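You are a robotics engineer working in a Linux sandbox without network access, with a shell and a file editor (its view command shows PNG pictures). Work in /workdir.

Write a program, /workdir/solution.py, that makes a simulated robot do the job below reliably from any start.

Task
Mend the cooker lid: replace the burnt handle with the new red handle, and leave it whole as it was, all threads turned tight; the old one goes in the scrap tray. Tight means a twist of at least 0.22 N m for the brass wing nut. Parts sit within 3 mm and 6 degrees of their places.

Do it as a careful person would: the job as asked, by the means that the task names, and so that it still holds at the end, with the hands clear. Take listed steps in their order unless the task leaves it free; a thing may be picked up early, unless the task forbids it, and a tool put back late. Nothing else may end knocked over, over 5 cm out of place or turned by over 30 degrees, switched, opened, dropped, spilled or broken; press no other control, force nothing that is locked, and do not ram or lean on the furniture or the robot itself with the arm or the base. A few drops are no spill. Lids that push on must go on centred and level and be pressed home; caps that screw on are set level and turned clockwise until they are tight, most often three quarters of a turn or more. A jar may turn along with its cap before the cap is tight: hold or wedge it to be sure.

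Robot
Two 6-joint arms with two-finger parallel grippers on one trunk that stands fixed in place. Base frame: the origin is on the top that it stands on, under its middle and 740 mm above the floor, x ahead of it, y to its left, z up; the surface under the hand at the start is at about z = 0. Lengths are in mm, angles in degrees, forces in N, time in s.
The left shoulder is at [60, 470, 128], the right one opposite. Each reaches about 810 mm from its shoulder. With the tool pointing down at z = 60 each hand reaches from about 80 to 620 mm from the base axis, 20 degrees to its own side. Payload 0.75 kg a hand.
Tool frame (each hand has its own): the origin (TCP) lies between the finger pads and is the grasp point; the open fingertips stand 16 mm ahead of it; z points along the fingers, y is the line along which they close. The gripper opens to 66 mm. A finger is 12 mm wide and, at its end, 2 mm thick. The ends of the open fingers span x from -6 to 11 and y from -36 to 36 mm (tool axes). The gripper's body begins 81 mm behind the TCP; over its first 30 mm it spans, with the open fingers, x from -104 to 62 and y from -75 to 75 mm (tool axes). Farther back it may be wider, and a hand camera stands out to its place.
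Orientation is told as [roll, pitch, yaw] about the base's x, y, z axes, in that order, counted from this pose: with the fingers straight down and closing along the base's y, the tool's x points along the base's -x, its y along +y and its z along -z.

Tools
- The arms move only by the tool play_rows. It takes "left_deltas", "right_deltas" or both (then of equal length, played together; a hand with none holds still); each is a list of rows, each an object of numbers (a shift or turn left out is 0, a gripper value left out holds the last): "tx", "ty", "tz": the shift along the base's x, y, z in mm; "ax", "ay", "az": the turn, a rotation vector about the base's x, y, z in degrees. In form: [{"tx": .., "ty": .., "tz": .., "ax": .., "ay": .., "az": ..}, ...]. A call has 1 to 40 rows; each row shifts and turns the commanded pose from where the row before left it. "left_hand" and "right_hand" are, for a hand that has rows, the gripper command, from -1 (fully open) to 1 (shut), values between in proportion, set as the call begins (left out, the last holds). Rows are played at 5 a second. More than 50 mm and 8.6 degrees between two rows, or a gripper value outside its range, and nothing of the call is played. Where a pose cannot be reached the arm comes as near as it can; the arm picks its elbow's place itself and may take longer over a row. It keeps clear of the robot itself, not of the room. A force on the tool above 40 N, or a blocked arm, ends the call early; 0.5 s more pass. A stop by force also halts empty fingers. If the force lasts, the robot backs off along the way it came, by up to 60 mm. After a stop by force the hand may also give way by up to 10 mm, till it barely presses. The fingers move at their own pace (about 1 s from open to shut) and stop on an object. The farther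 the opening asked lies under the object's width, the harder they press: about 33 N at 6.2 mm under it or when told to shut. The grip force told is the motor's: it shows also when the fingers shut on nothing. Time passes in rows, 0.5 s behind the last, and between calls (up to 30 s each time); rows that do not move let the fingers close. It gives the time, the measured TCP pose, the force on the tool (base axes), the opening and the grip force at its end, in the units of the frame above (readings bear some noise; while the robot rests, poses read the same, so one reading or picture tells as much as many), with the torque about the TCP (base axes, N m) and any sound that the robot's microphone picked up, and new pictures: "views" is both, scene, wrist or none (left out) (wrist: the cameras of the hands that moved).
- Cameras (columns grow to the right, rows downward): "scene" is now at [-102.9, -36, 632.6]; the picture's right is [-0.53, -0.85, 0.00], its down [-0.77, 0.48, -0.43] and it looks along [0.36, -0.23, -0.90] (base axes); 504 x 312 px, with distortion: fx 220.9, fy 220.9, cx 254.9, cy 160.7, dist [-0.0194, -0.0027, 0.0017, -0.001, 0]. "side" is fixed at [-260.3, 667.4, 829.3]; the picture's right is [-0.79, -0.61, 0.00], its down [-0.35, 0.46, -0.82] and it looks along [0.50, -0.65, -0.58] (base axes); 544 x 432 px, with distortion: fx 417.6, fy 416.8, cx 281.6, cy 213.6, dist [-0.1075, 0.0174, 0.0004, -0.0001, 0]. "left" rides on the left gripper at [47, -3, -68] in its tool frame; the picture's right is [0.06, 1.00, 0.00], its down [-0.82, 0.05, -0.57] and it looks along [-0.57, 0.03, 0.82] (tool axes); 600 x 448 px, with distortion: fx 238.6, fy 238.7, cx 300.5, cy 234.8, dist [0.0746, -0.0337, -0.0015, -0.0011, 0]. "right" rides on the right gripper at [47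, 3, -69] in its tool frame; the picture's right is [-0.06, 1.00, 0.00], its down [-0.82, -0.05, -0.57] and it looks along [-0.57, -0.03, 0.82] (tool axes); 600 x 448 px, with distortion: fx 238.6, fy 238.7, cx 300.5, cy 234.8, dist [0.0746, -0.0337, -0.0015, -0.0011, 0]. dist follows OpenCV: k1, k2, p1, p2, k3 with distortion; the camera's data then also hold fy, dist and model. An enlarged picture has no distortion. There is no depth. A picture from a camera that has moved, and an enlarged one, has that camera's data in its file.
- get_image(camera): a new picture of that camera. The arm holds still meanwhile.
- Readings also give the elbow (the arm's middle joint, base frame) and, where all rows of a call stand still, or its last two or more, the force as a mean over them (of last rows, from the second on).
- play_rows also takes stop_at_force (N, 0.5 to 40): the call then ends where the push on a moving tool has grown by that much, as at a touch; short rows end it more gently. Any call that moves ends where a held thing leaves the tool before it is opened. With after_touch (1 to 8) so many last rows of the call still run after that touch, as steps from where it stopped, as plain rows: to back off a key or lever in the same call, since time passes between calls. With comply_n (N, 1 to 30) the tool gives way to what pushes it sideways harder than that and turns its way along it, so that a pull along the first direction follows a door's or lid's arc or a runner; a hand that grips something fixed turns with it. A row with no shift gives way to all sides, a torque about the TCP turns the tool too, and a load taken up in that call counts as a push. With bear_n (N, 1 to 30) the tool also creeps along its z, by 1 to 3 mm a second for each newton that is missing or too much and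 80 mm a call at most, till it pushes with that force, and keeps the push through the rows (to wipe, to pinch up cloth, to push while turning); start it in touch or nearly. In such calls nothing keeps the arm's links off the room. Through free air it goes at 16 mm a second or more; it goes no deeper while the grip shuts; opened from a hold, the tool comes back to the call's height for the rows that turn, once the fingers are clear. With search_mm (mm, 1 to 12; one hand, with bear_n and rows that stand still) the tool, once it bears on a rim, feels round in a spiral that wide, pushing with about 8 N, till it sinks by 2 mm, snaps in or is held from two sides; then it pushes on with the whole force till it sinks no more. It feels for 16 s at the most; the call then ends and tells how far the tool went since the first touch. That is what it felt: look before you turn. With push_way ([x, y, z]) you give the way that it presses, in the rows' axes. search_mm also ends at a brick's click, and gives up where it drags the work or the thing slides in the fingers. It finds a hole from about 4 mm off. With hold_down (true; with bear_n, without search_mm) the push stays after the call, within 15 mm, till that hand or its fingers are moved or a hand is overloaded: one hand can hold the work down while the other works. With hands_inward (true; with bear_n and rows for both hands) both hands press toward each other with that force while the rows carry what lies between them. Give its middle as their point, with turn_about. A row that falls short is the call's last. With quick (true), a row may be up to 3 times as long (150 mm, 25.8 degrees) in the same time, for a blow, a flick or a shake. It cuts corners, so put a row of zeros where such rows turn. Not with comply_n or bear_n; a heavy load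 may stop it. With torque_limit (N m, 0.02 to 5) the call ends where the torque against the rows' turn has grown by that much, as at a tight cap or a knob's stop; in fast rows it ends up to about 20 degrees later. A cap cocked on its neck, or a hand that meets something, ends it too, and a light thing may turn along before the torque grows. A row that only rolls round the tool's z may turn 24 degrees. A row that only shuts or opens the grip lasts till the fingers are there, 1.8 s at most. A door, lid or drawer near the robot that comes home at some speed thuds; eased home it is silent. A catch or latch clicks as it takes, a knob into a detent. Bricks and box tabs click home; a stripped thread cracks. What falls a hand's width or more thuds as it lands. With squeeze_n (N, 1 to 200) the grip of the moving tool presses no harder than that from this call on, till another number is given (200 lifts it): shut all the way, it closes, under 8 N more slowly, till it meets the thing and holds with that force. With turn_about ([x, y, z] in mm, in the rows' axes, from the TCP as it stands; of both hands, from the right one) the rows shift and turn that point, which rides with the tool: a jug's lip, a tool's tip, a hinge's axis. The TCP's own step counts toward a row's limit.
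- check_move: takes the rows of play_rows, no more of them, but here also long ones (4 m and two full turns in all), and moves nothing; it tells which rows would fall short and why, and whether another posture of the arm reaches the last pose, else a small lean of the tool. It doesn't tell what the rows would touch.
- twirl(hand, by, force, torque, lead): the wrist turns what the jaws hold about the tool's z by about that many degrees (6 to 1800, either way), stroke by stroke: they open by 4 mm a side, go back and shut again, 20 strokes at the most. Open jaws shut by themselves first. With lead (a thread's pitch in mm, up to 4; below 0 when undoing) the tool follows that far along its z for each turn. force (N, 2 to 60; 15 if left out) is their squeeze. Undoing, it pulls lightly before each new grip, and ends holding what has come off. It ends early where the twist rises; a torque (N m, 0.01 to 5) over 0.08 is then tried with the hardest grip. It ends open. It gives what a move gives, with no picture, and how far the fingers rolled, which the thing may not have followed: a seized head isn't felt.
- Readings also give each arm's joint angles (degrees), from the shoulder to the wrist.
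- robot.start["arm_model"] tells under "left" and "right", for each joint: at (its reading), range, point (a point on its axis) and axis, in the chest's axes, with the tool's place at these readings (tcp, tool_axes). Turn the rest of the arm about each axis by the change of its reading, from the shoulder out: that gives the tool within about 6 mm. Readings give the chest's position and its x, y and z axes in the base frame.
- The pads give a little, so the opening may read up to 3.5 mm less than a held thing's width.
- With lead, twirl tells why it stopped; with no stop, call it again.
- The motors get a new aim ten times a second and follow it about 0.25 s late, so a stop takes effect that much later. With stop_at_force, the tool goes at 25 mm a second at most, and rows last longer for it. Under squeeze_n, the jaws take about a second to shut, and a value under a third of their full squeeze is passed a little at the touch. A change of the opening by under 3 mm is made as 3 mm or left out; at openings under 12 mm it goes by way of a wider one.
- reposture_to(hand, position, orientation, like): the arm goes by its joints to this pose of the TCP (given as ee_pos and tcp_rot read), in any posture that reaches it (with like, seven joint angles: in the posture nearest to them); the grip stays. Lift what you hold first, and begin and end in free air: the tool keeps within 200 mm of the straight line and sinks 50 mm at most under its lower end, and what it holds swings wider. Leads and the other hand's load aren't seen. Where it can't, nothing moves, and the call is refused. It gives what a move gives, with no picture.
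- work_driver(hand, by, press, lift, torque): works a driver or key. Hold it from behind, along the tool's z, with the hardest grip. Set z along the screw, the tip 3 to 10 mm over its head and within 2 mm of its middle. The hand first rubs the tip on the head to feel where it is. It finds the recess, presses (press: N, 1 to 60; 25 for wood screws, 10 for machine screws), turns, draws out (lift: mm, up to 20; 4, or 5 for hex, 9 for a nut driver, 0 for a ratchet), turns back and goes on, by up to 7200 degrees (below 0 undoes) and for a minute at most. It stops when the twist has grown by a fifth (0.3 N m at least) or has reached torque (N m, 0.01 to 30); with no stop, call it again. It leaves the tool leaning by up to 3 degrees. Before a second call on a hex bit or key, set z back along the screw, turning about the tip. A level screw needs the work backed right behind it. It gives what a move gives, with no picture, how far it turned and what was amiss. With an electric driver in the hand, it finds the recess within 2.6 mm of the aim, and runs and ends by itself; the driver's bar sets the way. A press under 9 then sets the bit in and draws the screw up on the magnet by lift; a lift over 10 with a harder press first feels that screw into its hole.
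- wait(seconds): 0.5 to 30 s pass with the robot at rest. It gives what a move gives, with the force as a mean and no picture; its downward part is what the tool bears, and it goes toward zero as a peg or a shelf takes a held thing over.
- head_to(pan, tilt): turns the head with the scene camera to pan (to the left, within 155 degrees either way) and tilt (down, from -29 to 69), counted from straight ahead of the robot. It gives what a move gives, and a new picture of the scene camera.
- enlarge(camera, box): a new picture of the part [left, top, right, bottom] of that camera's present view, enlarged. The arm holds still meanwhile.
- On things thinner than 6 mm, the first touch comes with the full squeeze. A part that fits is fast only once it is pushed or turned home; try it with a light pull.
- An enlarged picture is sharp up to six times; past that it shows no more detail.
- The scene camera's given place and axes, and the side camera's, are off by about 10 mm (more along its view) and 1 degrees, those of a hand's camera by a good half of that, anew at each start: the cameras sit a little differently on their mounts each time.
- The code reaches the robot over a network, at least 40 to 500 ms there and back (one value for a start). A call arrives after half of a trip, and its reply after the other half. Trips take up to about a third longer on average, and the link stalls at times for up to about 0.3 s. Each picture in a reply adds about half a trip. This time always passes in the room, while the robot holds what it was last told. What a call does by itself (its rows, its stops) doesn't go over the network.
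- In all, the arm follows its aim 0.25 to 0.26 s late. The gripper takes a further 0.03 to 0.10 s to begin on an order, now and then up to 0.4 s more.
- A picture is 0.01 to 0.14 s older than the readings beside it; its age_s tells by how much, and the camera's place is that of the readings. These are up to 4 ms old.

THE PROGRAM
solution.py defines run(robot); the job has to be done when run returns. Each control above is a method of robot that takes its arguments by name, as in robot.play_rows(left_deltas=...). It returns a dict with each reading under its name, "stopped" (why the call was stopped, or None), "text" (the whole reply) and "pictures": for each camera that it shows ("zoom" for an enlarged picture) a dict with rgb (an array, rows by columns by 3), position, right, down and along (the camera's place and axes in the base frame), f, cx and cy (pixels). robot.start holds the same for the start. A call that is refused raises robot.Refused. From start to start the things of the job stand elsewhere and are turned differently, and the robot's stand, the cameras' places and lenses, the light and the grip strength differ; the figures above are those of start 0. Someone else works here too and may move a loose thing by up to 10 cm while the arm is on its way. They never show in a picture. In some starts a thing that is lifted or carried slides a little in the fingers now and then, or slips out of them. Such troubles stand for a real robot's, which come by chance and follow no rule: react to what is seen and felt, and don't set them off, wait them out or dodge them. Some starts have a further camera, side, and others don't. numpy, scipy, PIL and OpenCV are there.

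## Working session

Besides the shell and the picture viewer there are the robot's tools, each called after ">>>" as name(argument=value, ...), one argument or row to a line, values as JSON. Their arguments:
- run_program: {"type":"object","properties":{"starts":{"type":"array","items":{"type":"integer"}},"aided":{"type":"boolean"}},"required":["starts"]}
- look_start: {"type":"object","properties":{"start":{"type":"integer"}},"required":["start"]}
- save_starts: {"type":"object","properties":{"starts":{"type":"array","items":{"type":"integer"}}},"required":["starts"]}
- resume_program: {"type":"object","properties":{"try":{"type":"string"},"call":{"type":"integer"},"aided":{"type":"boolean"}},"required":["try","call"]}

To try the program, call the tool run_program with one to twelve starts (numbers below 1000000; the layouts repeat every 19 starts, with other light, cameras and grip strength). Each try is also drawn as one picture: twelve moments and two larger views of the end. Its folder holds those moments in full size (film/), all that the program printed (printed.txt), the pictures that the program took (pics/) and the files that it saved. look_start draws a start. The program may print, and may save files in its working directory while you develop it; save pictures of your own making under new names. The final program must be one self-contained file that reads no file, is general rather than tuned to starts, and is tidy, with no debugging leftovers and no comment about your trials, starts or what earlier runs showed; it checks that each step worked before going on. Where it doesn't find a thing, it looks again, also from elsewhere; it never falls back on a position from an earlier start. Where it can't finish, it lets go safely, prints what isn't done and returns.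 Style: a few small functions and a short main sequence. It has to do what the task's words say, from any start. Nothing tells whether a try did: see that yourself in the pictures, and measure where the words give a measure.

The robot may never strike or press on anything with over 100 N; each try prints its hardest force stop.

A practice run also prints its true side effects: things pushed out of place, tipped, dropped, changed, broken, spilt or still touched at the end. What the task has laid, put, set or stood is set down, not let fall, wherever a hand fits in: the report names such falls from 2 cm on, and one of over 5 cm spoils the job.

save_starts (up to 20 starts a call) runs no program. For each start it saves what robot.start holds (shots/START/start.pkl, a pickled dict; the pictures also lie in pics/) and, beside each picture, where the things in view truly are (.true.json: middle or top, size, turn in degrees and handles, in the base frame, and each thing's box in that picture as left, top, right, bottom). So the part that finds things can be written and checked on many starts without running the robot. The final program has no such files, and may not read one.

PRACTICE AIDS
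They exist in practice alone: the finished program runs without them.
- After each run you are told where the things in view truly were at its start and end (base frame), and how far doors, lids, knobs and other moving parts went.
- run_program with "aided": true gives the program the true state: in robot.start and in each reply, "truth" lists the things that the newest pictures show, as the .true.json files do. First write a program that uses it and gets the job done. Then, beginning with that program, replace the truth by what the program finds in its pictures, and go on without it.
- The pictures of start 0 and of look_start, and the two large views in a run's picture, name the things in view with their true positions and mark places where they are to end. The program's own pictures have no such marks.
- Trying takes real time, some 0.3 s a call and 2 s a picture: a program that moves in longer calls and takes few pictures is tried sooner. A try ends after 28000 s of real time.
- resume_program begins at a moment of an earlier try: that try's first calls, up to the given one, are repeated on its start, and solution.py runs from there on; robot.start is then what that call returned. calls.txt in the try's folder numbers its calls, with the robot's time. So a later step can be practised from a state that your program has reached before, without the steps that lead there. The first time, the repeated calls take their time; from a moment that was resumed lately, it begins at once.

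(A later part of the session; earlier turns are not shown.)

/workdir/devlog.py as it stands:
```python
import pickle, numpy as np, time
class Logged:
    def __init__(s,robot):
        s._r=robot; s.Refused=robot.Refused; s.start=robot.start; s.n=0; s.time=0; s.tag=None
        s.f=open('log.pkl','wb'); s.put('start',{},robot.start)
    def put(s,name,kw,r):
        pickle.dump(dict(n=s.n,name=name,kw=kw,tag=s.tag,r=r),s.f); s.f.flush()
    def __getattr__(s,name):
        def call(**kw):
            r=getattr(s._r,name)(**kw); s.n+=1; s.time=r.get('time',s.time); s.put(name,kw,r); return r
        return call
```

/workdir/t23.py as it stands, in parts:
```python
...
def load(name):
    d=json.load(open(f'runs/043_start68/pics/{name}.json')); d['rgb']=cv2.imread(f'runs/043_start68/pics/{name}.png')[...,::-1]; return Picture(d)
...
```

```bash
cd /workdir; cat src/f_task*; 
```

```text
# ---------------------------------------------------------------- gripping and setting down

OPENING = 46.0


def approach(arm, part, grip, opening=OPENING):
    """Bring the open fingers round a part, looking at it on the way."""
    if not part.sure:
        arm.hover(part.pose @ grip)
        sight(arm, part, NEAR)
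    arm.travel(raised(part.pose @ grip, 32))
    arm.grip(opening)
    sight(arm, part, NEAR)
    arm.settle(raised(part.pose @ grip, 32), sideways=1.5, upright=6)
    arm.move(raised(part.pose @ grip, 2), pace=10)


def grasp(arm, part, grip, widths, upright=1.8):
    """Look at a part between the open fingers, centre on it and shut them to a width within these."""
    sight(arm, part)
    arm.settle(part.pose @ grip, sideways=0.8, upright=upright)
    arm.grip(0)
    debug("gripped", part.name, part.pose[2, 3], "width", arm.width, gap(part.pose @ grip, arm.pose()))  #D
    if not widths[0] < arm.width < widths[1]:
        raise Trouble(f"the fingers miss the {part.name}")
    arm.load, part.held = part, inverse(arm.pose()) @ part.pose


def lift(arm, height):
    arm.move(raised(arm.pose(), height), pace=4)
    in_hand(arm)


def release(arm):
    part, arm.load = arm.load, None
    part.put(arm.pose(part.held), FREE)
    arm.grip(arm.width + 12)


def lower(arm, spot):
    """Take the load to a spot, lower it until it is borne and let go."""
    arm.travel(raised(spot, 30), arm.load.held)
    in_hand(arm)
    refresh(arm, [arm.shoot()])
    arm.move(raised(spot, 8), arm.load.held, pace=10)
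    arm.touch_down(26)
    release(arm)


def set_down(arm, spot):
    """Put the load on a spot and see that it is there."""
    part = arm.load
    lower(arm, spot)
    sight(arm, part)
    debug("set down", part.name, part.pose[:3, 3], yaw_of(part.pose), tilt_of(part.pose))  #D
    arm.scene.rest(part, part.pose)
    arm.move(raised(arm.pose(), 50), pace=15)


def open_table(arm, part):
    """The place on the table, within easy reach, that is farthest from other things; its x points away."""
    inward = -np.sign(arm.points[0, 1])
    spots = [place(*arm.points[0, :2], 0, inward * angle) @ place(310) for angle in range(-20, 61, 10)]
    return max(spots, key=lambda spot: min(170, arm.scene.clearance(part, spot[:3, 3])) - abs(spot[1, 3]) / 20)


def let_go(arm):
    """Empty the hand: a nut on its stud stays there, anything loose is laid on the open table."""
    part = arm.load
    if part and part.leeway is not ON_STUD:
        spot = open_table(arm, part)
        tool = spot @ place(yaw=-np.clip(arm.roll, -150, 150)) @ DOWN
        arm.travel(raised(tool, 25 + max(16, -part.lowest(tool @ part.held))))
        arm.touch_down(60)
        release(arm)
    arm.load = None
    arm.grip(max(arm.width, 25))
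    arm.rise()


# ---------------------------------------------------------------- the wing nuts
# The fingers take a nut by its hub, with the wings between them.

PICK_GRIP, TURN_GRIP = place(0.8, 0, 17.3) @ DOWN, place(0.8, 0, 18.8) @ DOWN
HUB, WING, WING_TIPS, BAR_WIDTH = (10, 16), (EMPTY, 6), (30, 38), (11, 35)
TIGHT = 0.46  # N m as read at the wrist, whose own friction takes up to 0.1 of it


def facing(arm, pose, roll):
    """A nut's pose, the way round that puts the last joint nearest to an angle."""
    return min((pose, pose @ place(yaw=180)), key=lambda way: abs(arm.roll_for(way @ TURN_GRIP) - roll))


def reach_for(arm, nut, way):
    """Bring the open fingers round a nut on its stud, for strokes clockwise (1) or the other way (-1)."""
    for _ in range(2):
        nut.pose = facing(arm, nut.pose, -70 * way)
        arm.travel(raised(nut.pose @ TURN_GRIP, 32))
        sight(arm, nut, NEAR)
    approach(arm, nut, TURN_GRIP)


def take_hold(arm, nut):
    """Grip a nut on its stud, and count the angle by which it lagged in the last stroke."""
    expected = nut.pose
    grasp(arm, nut, TURN_GRIP, HUB)
    nut.height += gap(expected, nut.pose)[5] / 360


def stroke(arm, nut, roll, **options):
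    """Turn the held nut until the last joint is at an angle."""
    before = arm.roll
    arm.spin(roll - before, **options)
    nut.height -= (arm.roll - before) / 360
    nut.pose = nut.pose @ place(z=(before - arm.roll) / 360, yaw=before - arm.roll)
    debug("stroke", before, arm.roll, "height", nut.height, "twist", arm.twist, "width", arm.width)  #D


def wind_back(arm, nut, way):
    """Let go of a nut and turn the hand back for the next stroke, with the fingertips clear of the handle."""
    arm.load, nut.pose = None, facing(arm, nut.pose, -70 * way)
    arm.grip(OPENING)
    tips = apply(arm.pose(), (0, 0, 16))[2]
    if tips < NUT_SEAT_Z + 4.5:
        arm.sink(tips - NUT_SEAT_Z - 6)
    arm.anchor()
    arm.spin(arm.roll_for(nut.pose @ TURN_GRIP) - arm.roll, torque_limit=0.3)
    if arm.stopped:
        raise Trouble(f"a finger catches beside the {nut.name}")


def comes_up(arm):
    """Pull lightly at the held nut; if it follows, it is off its stud and is lifted clear."""
    risen = 0.0
    for _ in range(3):
        risen -= arm.sink(-4)
        debug("pulled", risen, arm.push)  #D
        if risen > 3:
            arm.load.height, arm.load.leeway = None, FREE
            lift(arm, 20)
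            return True
    return False


def unscrew(arm, nut):
    """Turn a nut off its stud, half a turn at a time and slowly until it is loose, and lift it."""
    reach_for(arm, nut, -1)
    loose = nut.height + 0.1
    for _ in range(20):
        take_hold(arm, nut)
        last = nut.height + (arm.roll + 50) / 360 > NUT_FREE_Z - 0.1
        stroke(arm, nut, -160 if last else -50, pace=23 if nut.height > loose else 2.5)
        if last and comes_up(arm):
            return
        wind_back(arm, nut, -1)
    raise Trouble(f"the {nut.name} does not come off")


def corner_for(arm, nut):
    """The free corner of the board that this arm reaches best, as a nut's pose."""
    spots = [arm.scene.lid.pose @ place(BOARD.middle[0] + x * 115, y * 78, BOARD_TOP, -56 * x * y)
             for x in (-1, 1) for y in (-1, 1)]
    taken = [other.middle() for other in arm.scene.others(nut)]
    spot = min(spots, key=lambda spot: abs(arm.reach(spot) - 350)
               + sum(20 * max(0, 70 - size(spot[:3, 3] - middle)) for middle in taken))
    return facing(arm, spot, np.clip(arm.roll, -50, 50))


def move_by_wing(arm, nut):
    """Take a hemmed-in nut by whichever wing has more room, and stand it in a corner."""
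    grip = max((place(x, 0, 26.5) @ DOWN for x in (15, -9)), key=lambda grip: arm.scene.finger_room(nut, grip, 16))
    approach(arm, nut, grip, 16)
    grasp(arm, nut, grip, WING)
    lift(arm, 24)
    set_down(arm, corner_for(arm, nut))


def under_tips(nut):
    """For a nut on its side: the level frame on the ground between its wing tips, with x toward its foot."""
    heading = np.degrees(np.arctan2(-nut.pose[1, 2], -nut.pose[0, 2]))
    return place(*apply(nut.pose, (0, 0, 12.4))[:2], nut.lowest(nut.pose), heading)


def pick_by_tips(arm, nut, lean):
    """Lift a nut that lies on its side, with the hand leaning toward its foot; returns its pose as it lay."""
    ways = [frame((0, 0, 1.5), (0, lean, 0)) @ place(yaw=yaw) @ DOWN @ place(-3.4 - lean / 7, 0, -16)
            for yaw in (180, 0)]
    if lean or abs(arm.roll_for(under_tips(nut) @ ways[0])) < 100:
        ways.reverse()
    grip = inverse(nut.pose) @ under_tips(nut) @ ways[1]
    approach(arm, nut, grip)
    grasp(arm, nut, grip, WING_TIPS, 1.0)
    lift(arm, 24)
    return inverse(under_tips(nut)) @ nut.pose


def stand_up(arm, nut):
    """Take a nut that lies on its side to the open table, and there tip it over until it falls on its foot."""
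    lie = pick_by_tips(arm, nut, 0)
    spot = open_table(arm, nut) @ place(yaw=np.sign(arm.points[0, 1]) * 90)
    set_down(arm, spot @ lie)
    tipped = frame(turn=(0, 86, 0)) @ pick_by_tips(arm, nut, -35)
    lower(arm, under_tips(nut) @ raised(tipped, -nut.lowest(tipped)))
    locate(arm, nut)
    if tilt_of(nut.pose) > 30:
        raise Trouble(f"the {nut.name} has not come upright")


def pick_nut(arm, nut):
    """Lift a loose nut by its hub."""
    if tilt_of(nut.pose) > 60:
        stand_up(arm, nut)
    nut.pose = facing(arm, nut.pose, 0)
    debug("room", arm.scene.finger_room(nut, PICK_GRIP, 25))  #D
    if arm.scene.finger_room(nut, PICK_GRIP, 25) < 3:
        move_by_wing(arm, nut)
    approach(arm, nut, PICK_GRIP, 25)
    grasp(arm, nut, PICK_GRIP, HUB, 0.6)
    lift(arm, 20)


def start_thread(arm, nut):
    """Set the held nut on its stud and give it a first long turn, until the thread holds it."""
    for shift in sorted(product((0, -1.5, 1.5), repeat=2), key=size):
        top = nut.stud @ place(*shift, NUT_FREE_Z)
        top = top @ place(yaw=arm.roll_for(top @ PICK_GRIP) + 160)
        arm.travel(raised(top, 24) @ place(0, 5), nut.held)
        in_hand(arm)
        slid = gap(inverse(PICK_GRIP), nut.held)
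        debug("slid", slid)  #D
        if size(slid[:2]) > 3.5 or size(slid[3:5]) > (4 if any(shift) else 8):
            raise Trouble(f"the {nut.name} has slid in the fingers")
        held = nudged(inverse(PICK_GRIP), slid * [1, 1, 1, 0, 0, 0])
        arm.landmarks.append((STUD, nut.stud))
        bearings(arm, top[:3, 3])
        arm.landmarks.pop()
        arm.move(raised(top, 7), held, pace=10)
        arm.settle(arm.above(top, 5), held, sideways=0.45)
        arm.touch_down(12)
        debug("on stud", gap(top, arm.pose(held)), arm.push)  #D
        nut.thread(NUT_FREE_Z, gap(nut.stud, arm.pose(nut.held))[5])
        stroke(arm, nut, 160, torque_limit=0.3)
        if not comes_up(arm):
            return wind_back(arm, nut, 1)
    raise Trouble(f"the thread does not take the {nut.name}")


def screw_down(arm, nut):
    """Run a started nut down its stud, half a turn at a time, until it is tight."""
    for _ in range(20):
        take_hold(arm, nut)
        stroke(arm, nut, 50, torque_limit=0.2)
        if arm.stopped or nut.height < NUT_SEAT_Z + 0.1:
            while arm.twist < TIGHT and arm.roll < 155:
                stroke(arm, nut, arm.roll + 4)
            if arm.twist >= TIGHT:
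                break
        wind_back(arm, nut, 1)
    else:
        raise Trouble(f"the {nut.name} does not come tight")
    arm.load = None
    arm.grip(OPENING)
    sight(arm, nut)
    debug("tight", nut.height, nut.pose[2, 3], yaw_of(nut.pose))  #D
    if nut.pose[2, 3] > NUT_SEAT_Z + 2:
        unscrew(arm, nut)
        raise Trouble(f"the {nut.name} bound above its seat and is off again")
    arm.rise()


# ---------------------------------------------------------------- the handles

OPEN_SPACE = frame((230, -260, 190)) @ DOWN


def handle_grip(handle, along, lean):
    """The tool's pose on a handle, leaning to its far end, with the camera looking at the holes."""
    return handle.footing() @ frame((along, 0, 2), (0, lean, 0)) @ place(-8.4, 0, 16, 180) @ DOWN


def best_grip(arm, handle, goal):
    """The grip nearest to upright and to the middle that has room, and serves a handle here and at its goal."""
    def cost(choice):
        total = abs(choice[0] - 75) / 30 + choice[1] / 10
        total += max(0, 4 - arm.scene.finger_room(handle, handle_grip(handle, *choice), OPENING))
        for pose in (handle.pose, goal):
            tool = pose @ handle_grip(handle, *choice)
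            elbow = arm.angles_for(raised(tool, TRAVEL_Z - tool[2, 3]))[2]
            total += max(0, 45 - elbow) / 3 + max(0, 160 - size(tool[:2, 3])) / 5
        return total

    choice = min(product(range(45, 151, 15), range(0, 26, 5)), key=cost)
    debug("grip", choice, cost(choice))  #D
    return handle_grip(handle, *choice)


def pick_handle(arm, handle, goal):
    """Grip a handle so that it can be taken to a goal, and lift it."""
    grip = best_grip(arm, handle, goal)
    roll = arm.roll_for(handle.pose @ grip)
    skew = frame(grip[:3, 3]) @ place(yaw=roll - np.clip(roll, -166, 166)) @ frame(-grip[:3, 3])
    approach(arm, handle, skew @ grip)
    grasp(arm, handle, skew @ grip, BAR_WIDTH)
    handle.held = handle.held @ skew
    lift(arm, 36)


def swing_round(arm, goal):
    """Turn the load for a goal where there is room for it."""
    arm.rise()
    angles = arm.angles_for(OPEN_SPACE)
    for angles[5] in (arm.angles[5], arm.angles_for(goal, arm.load.held)[5]):
        arm.drive(angles)


def seat_handle(arm, seat):
    """Bring the holes of the held handle over the studs, feel them in and lower it to its seat."""
    handle, middle = arm.load, place(np.mean(STUDS))
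    for shift in sorted(product((0, -1.8, 1.8), repeat=2), key=size):
        goal = seat @ middle @ place(*shift)
        arm.travel(raised(seat, 34), handle.held)
        in_hand(arm)
        for height in (9, 6):
            bearings(arm)
            arm.settle(arm.above(raised(goal, 22), height), handle.held @ middle, sideways=0.5)
        arm.touch_down(gap(goal, arm.pose(handle.held @ middle))[2] - 19)
        in_hand(arm)
        holes = apply(inverse(seat) @ arm.pose(handle.held), [(stud, 0, 0) for stud in STUDS])
        debug("holes", holes.ravel())  #D
        if holes[:, 2].max() < STUD_TOP - SEAT_Z - 1.7:
            break
    else:
        raise Trouble("the red handle does not go onto the studs")
    for height in (12, 5):
        arm.move(raised(seat @ middle, height), handle.held @ middle, pace=5)
        debug("lowered", gap(seat @ middle, arm.pose(handle.held @ middle)), arm.push)  #D
    arm.touch_down(10)
    release(arm)
    sight(arm, handle)
    debug("seated", gap(seat, handle.pose))  #D
    if size(gap(seat @ middle, handle.pose @ middle)[:3]) > 4.5:
        raise Trouble("the red handle does not sit on its seat")
    handle.put(seat, FIXED)
    arm.move(raised(arm.pose(), 50), pace=15)


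def bed_in(arm, tray, handle):
    """The pose for a handle, lying as it does, in the middle of the tray, with its far end toward the arm."""
    ways = [tray.pose @ place(z=TRAY_FLOOR, yaw=yaw) @ place(-OLD_BAR.middle[0]) for yaw in (0, 180)]
    return max(ways, key=arm.reach) @ inverse(handle.footing())
```

```bash
cd /workdir; cat src/g_job*; cat xhead.py; cat inj.py; cat v.py
```

```text
# ---------------------------------------------------------------- the job

ATTEMPTS = 8


class Job:
    """The steps of the job. Each begins with empty hands and can be taken up again after trouble."""

    def __init__(self, robot):
        self.robot, self.scene, self.active = robot, Scene(), None
        self.arms = {side: Arm(robot, side, self.scene) for side in ("right", "left")}

    def use(self, arm):
        """Make an arm ready for work, with the other out of its way."""
        if self.active not in (None, arm):
            self.active.park()
        self.active = arm
        if arm.eye is arm.mount:
            arm.park()
            arm.calibrate()
        if not arm.landmarks:
            lock_on(arm)
        return arm

    def arm_for(self, nut):
        """The arm nearer to a nut's stud; it finds the nut again if that is lost."""
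        arm = self.use(min(self.arms.values(), key=lambda arm: arm.reach(nut.stud)))
        if nut.lost:
            locate(arm, nut)
            off = gap(nut.stud, nut.pose)
            if size(off[:2]) < 6 and off[2] > SEAT_Z and tilt_of(nut.pose) < 15:
                nut.thread(nut.height or NUT_FREE_Z, off[5])
            else:
                nut.height = None
        return arm

    def look_around(self):
        scene = self.scene
        for arm in self.arms.values():
            arm.park()
        for part in (scene.lid, scene.tray, scene.new):
            survey(self.robot, part)
        scene.old.put(raised(scene.lid.pose, SEAT_Z), FIXED)
        for nut, stud in zip(scene.nuts, STUDS):
            nut.stud = scene.lid.pose @ place(stud)
            nut.thread(NUT_SEAT_Z, 0)

    def take_off(self, nut):
        arm = self.arm_for(nut)
        if nut.height:
            unscrew(arm, nut)
        else:
            pick_nut(arm, nut)
        set_down(arm, corner_for(arm, nut))

    def scrap(self, handle):
        arm, tray = self.use(self.arms["right"]), self.scene.tray
        locate(arm, tray)
        sight(arm, tray)
        if handle.lost:
            locate(arm, handle)
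        pick_handle(arm, handle, bed_in(arm, tray, handle))
        arm.travel(raised(bed_in(arm, tray, handle), 110), handle.held)
        sight(arm, tray, NEAR)
        set_down(arm, bed_in(arm, tray, handle))
        ends = apply(inverse(tray.pose) @ handle.pose, np.vstack([body.corners for body in handle.bodies]))
        debug("in tray", abs(ends).max(0))  #D
        if np.any(abs(ends).max(0) > (120, 50, 39)):
            raise Trouble("the burnt handle does not lie in the tray")

    def fit(self, handle):
        arm, seat = self.use(self.arms["right"]), raised(self.scene.lid.pose, SEAT_Z)
        if handle.lost:
            locate(arm, handle)
        pick_handle(arm, handle, seat)
        swing_round(arm, seat)
        seat_handle(arm, seat)

    def put_on(self, nut):
        arm = self.arm_for(nut)
        if nut.height:
            reach_for(arm, nut, 1)
        else:
            pick_nut(arm, nut)
            start_thread(arm, nut)
        screw_down(arm, nut)

    def clear(self, *parts):
        """Empty the working hand and lift it; it will find its bearings afresh, and these parts if they are loose."""
        if self.active:
            self.active.landmarks = []
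            let_go(self.active)
        for part in parts:
            part.lost |= part.leeway in (FLAT, FREE)

    def finish(self):
        self.clear()
        for arm in self.arms.values():
            arm.park()

    def persist(self, step, *parts):
        """Try a step until it is done, a few times at most; returns whether it is."""
        for attempt in range(ATTEMPTS):
            try:
                if attempt:
                    self.clear(*parts)
                step(*parts)
                return True
            except (Trouble, self.robot.Refused) as trouble:
                print(f"Trouble: {trouble}.")
                debug("TROUBLE", trouble); truth(self.robot, ("nut", "handle", "tray"))  #D
        return False


def run(robot):
    job = Job(robot)
    job = begin(robot)  #D
    old, new, (inner, outer) = job.scene.old, job.scene.new, job.scene.nuts
    steps = [("find the parts", job.look_around),
             ("take off the inner nut", job.take_off, inner),
             ("take off the outer nut", job.take_off, outer),
             ("lay the burnt handle in the scrap tray", job.scrap, old),
             ("fit the red handle", job.fit, new),
             ("screw the inner nut tight", job.put_on, inner),
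             ("screw the outer nut tight", job.put_on, outer)]
    steps = steps[FIRST[0]:]  #D
    while steps and job.persist(*steps[0][1:]):
        steps.pop(0)
        keep(job, str(7 - len(steps)))  #D
    job.persist(job.finish)
    if steps:
        print("Not done: " + "; ".join(step[0] for step in steps) + ".")
import sys,glob,pickle,os,time; sys.path.insert(0,'/workdir')
import numpy as np
np.set_printoptions(precision=2,suppress=True,linewidth=200)
ROBOT=[None]; OUT=[open('dbg.txt','w') if '/runs/' in os.getcwd() else sys.stdout]
def debug(*a):
    r=ROBOT[0]
    print('#%d'%(r.n if r else 0),*[round(float(x),2) if isinstance(x,(float,np.floating)) else x for x in a],flush=True,file=OUT[0])
for f in sorted(glob.glob('/workdir/src/[a-z]_*.py')): exec(compile(open(f).read(),f,'exec'),globals())
from devlog import Logged
def tool(point,yaw): return place(*point,yaw)@DOWN
def truth(robot,names=('nut',)):
    r=robot.get_image(camera='scene')
    debug('truth',[(t['centre'],t['yaw'],t['tilt']) for t in r.get('truth',[]) if any(n in t['name'] for n in names) and 'centre' in t])
def loadlog(run,start=None):
    f=open(glob.glob(f'/workdir/runs/{int(run):03d}_start{"*" if start is None else start}/log.pkl')[0],'rb'); L=[]
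    while True:
        try: L.append(pickle.load(f))
        except (EOFError,pickle.UnpicklingError): return L
class Replay:
    Refused=RuntimeError
    def __init__(s,L,n=0): s.L=L; s.start=L[0]['r']; s.n=n
    def __getattr__(s,name):
        def call(**kw):
            s.n+=1; e=s.L[s.n]; assert e['name']==name,(s.n,name,e['name']); return e['r']
        return call
def overlay(views,reach=1.5,gamma=0.7):
    ims={}
    for v in views:
        p=v[0]; im=ims.setdefault(id(p),np.ascontiguousarray((255*(p.rgb/255)**gamma).astype(np.uint8)))
        pts,px,nm,good=match(*v,reach); at=p.pixels(apply(v[2],pts)) if len(pts) else []
        for x,y,g in zip(at,px,good): cv2.circle(im,(int(round(x[0])),int(round(x[1]))),1,(0,255,0) if g and size(x-y)<1.5 else (255,0,255),-1)
    return list(ims.values())
FITS=[]
def spy():
    global fit
    plain=fit
    def fit(guess,spread,views,reaches):
        out=plain(guess,spread,views,reaches); FITS.append((overlay(views(np.array(guess,float))),overlay(views(out[0])))); return out
from lm import montage
def parts_of(job):
    c=job.scene; return dict(lid=c.lid,tray=c.tray,old=c.old,new=c.new,a=c.nuts[0],b=c.nuts[1])
LEE=dict(FLAT=FLAT,FREE=FREE,FIXED=FIXED,ON_STUD=ON_STUD)
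def keep(job,name):
    P=parts_of(job)
    st=dict(parts={k:{a:v for a,v in p.__dict__.items() if a not in('name','features','focus','span','turns','bodies','stances')} for k,p in P.items()})
    st['arms']={s:{k:getattr(a,k) for k in a.__dict__ if k not in('robot','view','load','landmarks','scene')} for s,a in job.arms.items()}
    st['load']={s:[k for k,p in P.items() if p is a.load] for s,a in job.arms.items()}
    st['locked']={s:bool(a.landmarks) for s,a in job.arms.items()}
    st['active']=job.active and job.active.side; st['start']=START[0]; st['n']=job.robot.n
    pickle.dump(st,open(f'state_{name}.pkl','wb')); debug('KEPT',name,'call',job.robot.n,'t',job.robot.time)
START=[None]; FIRST=[0]; RESUME=[None]
def restore(robot,run,name):
    st=pickle.load(open(f'/workdir/runs/{run}/state_{name}.pkl','rb'))
    robot.start=START[0]=st['start']; job=Job(robot); robot.n=st['n']
    P=parts_of(job)
    for k,d in st['parts'].items():
        P[k].__dict__.update(d); P[k].leeway=[v for v in LEE.values() if v==P[k].leeway][0]
    for s,a in job.arms.items():
        a.__dict__.update(st['arms'][s]); a.load=P[st['load'][s][0]] if st['load'][s] else None
        if st['locked'][s]: a.landmarks=[(f,P['lid'].pose) for f in P['lid'].features+SCREWS]
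    job.active=st['active'] and job.arms[st['active']]
    return job
def begin(robot,run=None,name=None):
    robot=ROBOT[0]=Logged(robot)
    if RESUME[0]: run,name=RESUME[0]; FIRST[0]=int(name) if name.isdigit() else 0
    if run is None: START[0]=robot.start; return Job(robot)
    job=restore(robot,run,name)
    r=robot.wait(seconds=0.5)
    for a in job.arms.values(): a.note(r)
    return job
# dev: drop or misplace things with the arm, then let the job's own steps recover
def drop_nut(job,nut,xyz,yaw=0,tilt=0,tell=True):
    arm=job.arm_for(nut); was=nut.pose; pick_nut(arm,nut)
    goal=job.scene.lid.pose@place(*xyz)
    goal=facing(arm,goal@place(yaw=yaw),0)@frame(turn=(tilt,0,0))
    arm.travel(goal,nut.held); release(arm); arm.grip(40); job.robot.wait(seconds=1); arm.rise()
    nut.lost=True
    if not tell: nut.put(was,FLAT)
    truth(job.robot)
def park_again(job,nut):
    ok=job.persist(job.take_off,nut); truth(job.robot); print('reparked',ok,'call',job.robot.n); return ok
def drop_handle(job,handle,goal,where):
    arm=job.use(job.arms['right']); handle.lost and locate(arm,handle); pick_handle(arm,handle,goal)
    if where is not None:
        swing_round(arm,where); arm.travel(where,handle.held)
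    try:
        arm.load=None; arm.grip(60); job.robot.wait(seconds=1); arm.grip(0)
    finally:
        handle.pose,handle.lost=arm.pose(handle.held),True
    truth(job.robot,('handle',)); job.clear()
def table_again(job,handle,spot):
    def step():
        arm=job.use(job.arms['right']); handle.lost and locate(arm,handle); pick_handle(arm,handle,spot); swing_round(arm,spot); set_down(arm,spot)
    ok=job.persist(step); truth(job.robot,('handle',)); print('again',ok,'call',job.robot.n); return ok
import sys
exec(open('/workdir/xhead.py').read())
# v.py RUN START COLS WIDTH calls...
L=loadlog(sys.argv[1],sys.argv[2]); ims=[];lab=[]
for e in L:
    if str(e['n']) in sys.argv[5:]:
        for c,p in e['r'].get('pictures',{}).items(): ims.append((255*(p['rgb']/255)**0.8).astype(np.uint8)); lab.append(f"{e['n']} {c}")
montage(ims,int(sys.argv[3]),int(sys.argv[4]),labels=lab)
```

```bash
cd /workdir; cp solution.py dev_066.py; cp final_064.py solution.py; cat dev_066.py; python3 v.py 66 86 4 400 506 507 508 509 516 517 518 519
```

```text
exec(open('/workdir/xhead.py').read())
def run(robot):
    robot=ROBOT[0]=Logged(robot); robot.n=481
    robot.start=START[0]=pickle.load(open('/workdir/shots/86/start.pkl','rb')); job=Job(robot); s=job.scene
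    r=robot.wait(seconds=0.5)
    for a in job.arms.values(): a.note(r); a.anchor()
    s.lid.pose=place(300,75,0,-90); s.tray.put(place(359,-256,0,-86),FLAT)
    s.old.put(place(357,-257,4,-86)@place(-77),FLAT)
    for nut,stud,(x,y,yaw) in zip(s.nuts,STUDS,((378,235,-34),(221,237,34))):
        nut.stud=s.lid.pose@place(stud); nut.put(place(x,y,BOARD_TOP,yaw),FLAT)
    s.new.pose=place(180,-200,150,120)@place(-77)
    arm=job.use(job.arms['right']); arm.rise(); keep(job,'a')
    truth(robot,('red',))
    base=place(188,-218,0,123)
    for along in (40,0):
        arm.travel(base@place(along,0,70,180)@DOWN); arm.grip(66)
        arm.shoot()
        for x in (-60,0,50): arm.shoot(apply(base,(x,0,30)),70)
```

View /workdir/pics/m.png

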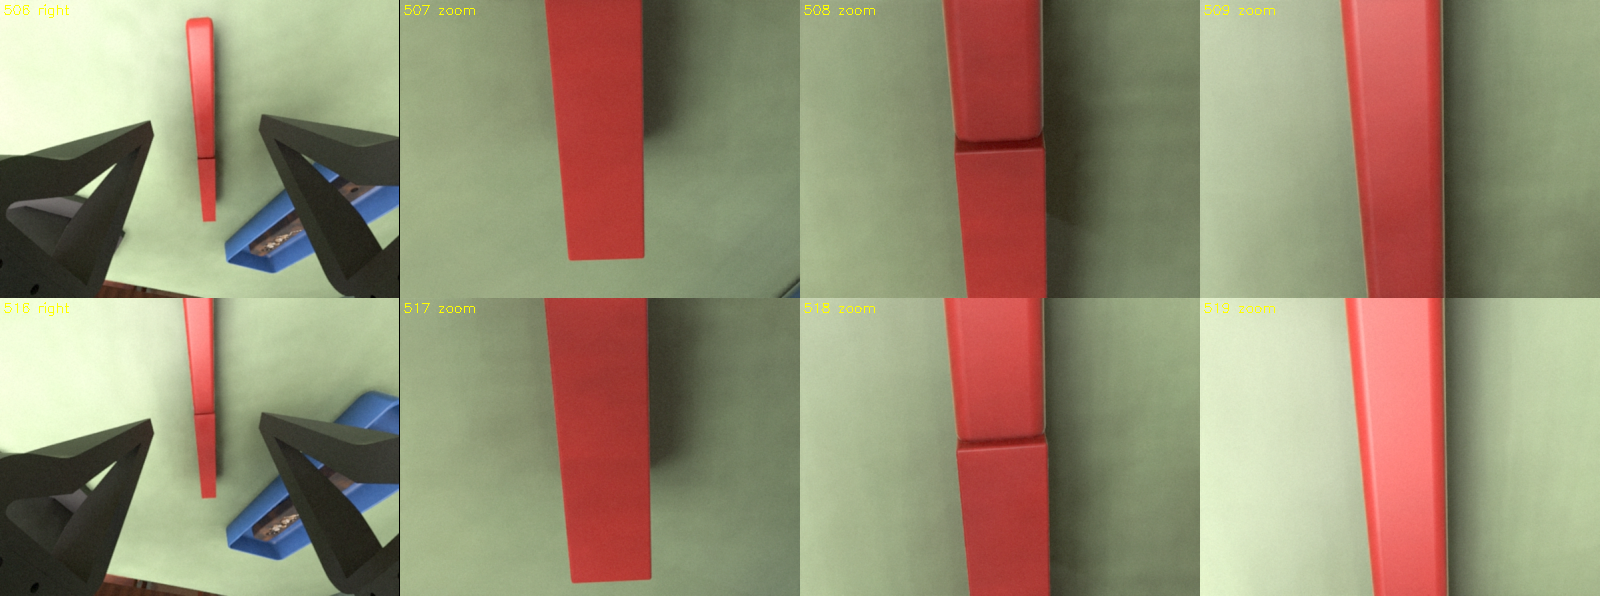

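```bash
cd /workdir; ls runs | grep -E '^04[78]'; for d in runs/048*; do echo $d; grep -nE 'truth|in hand red|sight red|KEPT|locate' $d/dbg.txt | cut -c1-170 | head -60; done; cat start0/pics/000_scene.true.json 2>/dev/null | head -50; ls shots/86 shots/86/pics
```

```text
047_start40
048_start40
runs/048_start40
3:#475 locate scrap tray 0.8 True [ 350.77 -213.73   12.28] 120.37 0.57
6:#485 locate burnt handle -0.0 False [314.09 246.71   8.  ] 80.0 0.0
7:#486 locate burnt handle 0.01 True [563.56  41.12  14.85] -142.13 0.08
8:#487 locate burnt handle 0.54 True [266.34 -21.26  22.33] -82.48 87.12
9:#488 locate burnt handle 0.13 True [402.29   3.26  23.64] 44.5 89.32
10:#489 locate burnt handle -0.0 False [301.53 190.19  53.  ] 80.0 8.0
11:#490 locate burnt handle 0.01 True [564.77  40.03  50.02] -150.28 0.05
13:#497 locate burnt handle 0.07 True [259.62  98.52  13.99] -96.67 0.34
14:#498 locate burnt handle -0.0 False [511.91 -39.03   8.  ] 30.0 25.0
15:#499 locate burnt handle 0.61 True [270.66 -57.12  35.  ] -82.76 89.01
16:#500 locate burnt handle 0.15 True [373.83 177.37  35.72] 74.71 92.76
17:#501 locate burnt handle 0.04 True [245.7   58.35  63.07] 89.84 88.89
18:#502 locate burnt handle -0.0 False [276.41 237.29  53.  ] 80.0 0.0
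19:#503 locate burnt handle -0.0 False [486.79 -51.59  53.  ] 30.0 25.0
20:#504 locate burnt handle 0.64 True [270.95 -57.16  29.13] -82.17 87.61
22:#511 locate burnt handle 0.05 True [460.97 127.43  19.24] 64.63 0.04
23:#512 locate burnt handle 0.39 True [265.2  -37.44  20.01] -82.76 99.92
24:#513 locate burnt handle 0.35 True [381.75   1.38   9.56] -174.76 8.02
25:#514 locate burnt handle 0.05 True [442.23 105.62  54.57] -109.44 0.06
26:#515 locate burnt handle 0.51 True [270.02 -23.6   36.55] 101.43 70.11
27:#516 locate burnt handle 0.09 True [ 612.73 -100.33   31.83] 154.27 0.14
28:#517 locate burnt handle 0.0 False [358.1  224.82  52.97] 100.29 0.0
30:#524 locate burnt handle 0.6 True [272.19 -49.76  30.51] -81.94 88.63
31:#525 locate burnt handle -0.0 False [483.65 127.39   8.  ] 10.0 0.0
32:#526 locate burnt handle 0.02 True [403.49 111.87  55.8 ] -129.77 0.02
33:#527 locate burnt handle 0.64 True [264.71 -59.19  47.5 ] -82.84 94.36
34:#528 locate burnt handle -0.0 False [147.67 158.79  53.  ] 95.0 25.0
35:#529 locate burnt handle -0.0 False [568.43 105.41  53.  ] 10.0 0.0
37:#536 locate burnt handle 0.0 False [398.1  249.96  -5.84] 74.32 0.68
38:#537 locate burnt handle 0.22 True [435.04   2.96   6.16] -176.62 6.58
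39:#538 locate burnt handle 0.34 True [635.94 -40.82   3.18] 10.35 97.74
40:#539 locate burnt handle 0.34 True [266.19  -9.54  12.94] 97.14 100.02
41:#540 locate burnt handle 0.09 True [357.33 174.02  61.94] 118.08 0.04
42:#541 locate burnt handle 0.3 True [605.2  -35.83  38.7 ] -94.21 25.02
43:#542 locate burnt handle 0.0 False [599.4  140.1   42.53] 176.58 0.61
61:#589 truth [([346.0, -214.0, 20.0], -60.0, 90), ([342.0, -208.0, 15.0], 120.0, 0)]
62:#589 KEPT i2 call 589 t 881.9
64:#597 locate red handle 0.99 True [ 107.37 -116.23    8.41] 108.84 1.31
66:#602 sight red handle 0 hand moved [ 0.09  0.18 -0.97] thing [-0.43 -0.22  0.   -0.    0.   -0.01] [[144, 145], [85, 96], [4, 4], [0, 0], [0, 0], [0, 0], [0, 5], [0, 0
67:#609 sight red handle 0 hand moved [0.12 1.04 0.6 ] thing [ 0.46 -0.1   0.   -0.   -0.   -0.3 ] [[143, 143], [84, 96], [0, 0], [0, 0], [0, 0], [0, 0], [0, 0], [0, 0]]
69:#613 sight red handle 0 hand moved [-0.01  0.18  0.33] thing [ 0.09 -0.55 -0.   -0.   -0.   -0.  ] [[142, 143], [85, 96], [0, 0], [0, 0], [0, 0], [0, 0], [0, 0], [0, 0
72:#620 in hand red handle 0 29.2 [ 0.13 -0.26 -0.01 -0.07  0.03  0.12] [[75, 81], [54, 58], [48, 48], [37, 48]]
73:#631 truth [([162.0, -330.0, 8.0], 165.0, 180), ([346.0, -214.0, 20.0], -60.0, 90)]
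74:#634 KEPT j0 call 634 t 943.8
77:#647 locate red handle 0.95 True [ 170.87 -334.21    9.99] 165.46 0.87
79:#652 sight red handle 0 hand moved [-0.33 -0.22 -3.43] thing [-2.53 -1.29  0.   -0.    0.    0.4 ] [[142, 142], [88, 96], [0, 0], [0, 0], [0, 0], [0, 0], [0, 0], [0, 0
80:#659 sight red handle 0 hand moved [0.03 0.19 0.09] thing [-0.89 -1.99 -0.   -0.   -0.   -0.16] [[141, 141], [93, 96], [0, 0], [0, 0], [0, 0], [0, 0], [0, 0], [0, 0]]
82:#664 sight red handle 0 hand moved [-0.01  0.12 -0.2 ] thing [-0.08 -0.59  0.   -0.   -0.    0.01] [[140, 140], [94, 96], [0, 0], [0, 0], [0, 0], [0, 0], [0, 0], [0, 0
85:#670 in hand red handle 0 29.4 [ 0.31 -0.66 -0.02  0.15  0.09 -0.19] [[82, 83], [55, 58], [48, 48], [47, 48]]
86:#680 in hand red handle 0 29.2 [-0.07  0.08  0.06  0.13 -0.04 -0.02] [[78, 82], [52, 58], [48, 48], [44, 48]]
95:#704 in hand red handle 0 29.2 [-0.04 -0.01  0.03 -0.13 -0.1   0.03] [[80, 82], [51, 58], [48, 48], [41, 48]]
105:#716 sight red handle 0 hand moved [0.02 0.74 0.03] thing [ 0.3   1.43  0.32  0.16 -0.52 -0.04] [[138, 143], [44, 96], [50, 80], [25, 36], [0, 0], [0, 0], [9, 14], [9
107:#718 truth [([349.0, -2.0, 58.0], -90.0, 180), ([346.0, -214.0, 20.0], -60.0, 90), ([342.0, -208.0, 15.0], 120.0, 0)]
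108:#718 KEPT j1 call 718 t 1046.5
117:#750 truth [([403.0, 277.0, 6.0], -61.0, 113), ([429.0, 236.0, 24.0], -33.0, 0)]
118:#750 KEPT n0 call 750 t 1090.1
120:#757 locate inner wing nut 0.18 True [451.66 232.47  -1.19] -169.45 108.86
121:#758 locate inner wing nut 0.82 True [408.67 275.04   0.8 ] 118.95 112.6
127:#776 truth [([349.0, -2.0, 58.0], -90.0, 180), ([403.0, 277.0, 6.0], -61.0, 113), ([430.0, 235.0, 24.0], -33.0, 0), ([346.0, -214.0, 20.0], -60.0, 90), ([342.0, -208.
130:#792 locate inner wing nut 0.09 True [453.33 226.26  -8.4 ] -146.97 110.38
shots/86:
pics
start.pkl

shots/86/pics:
000_left.json
000_left.png
000_left.true.json
000_right.json
000_right.png
000_right.true.json
000_scene.json
000_scene.png
000_scene.true.json
000_side.json
000_side.png
000_side.true.json
```

```bash
cd /workdir; python3 v.py 48 40 3 530 601 602 620 651 652 670 608 609 659; python3 -c "
import json
for t in json.load(open('shots/86/pics/000_scene.true.json')): print(t)
" | cut -c1-400
```

```text
time_s
things
```

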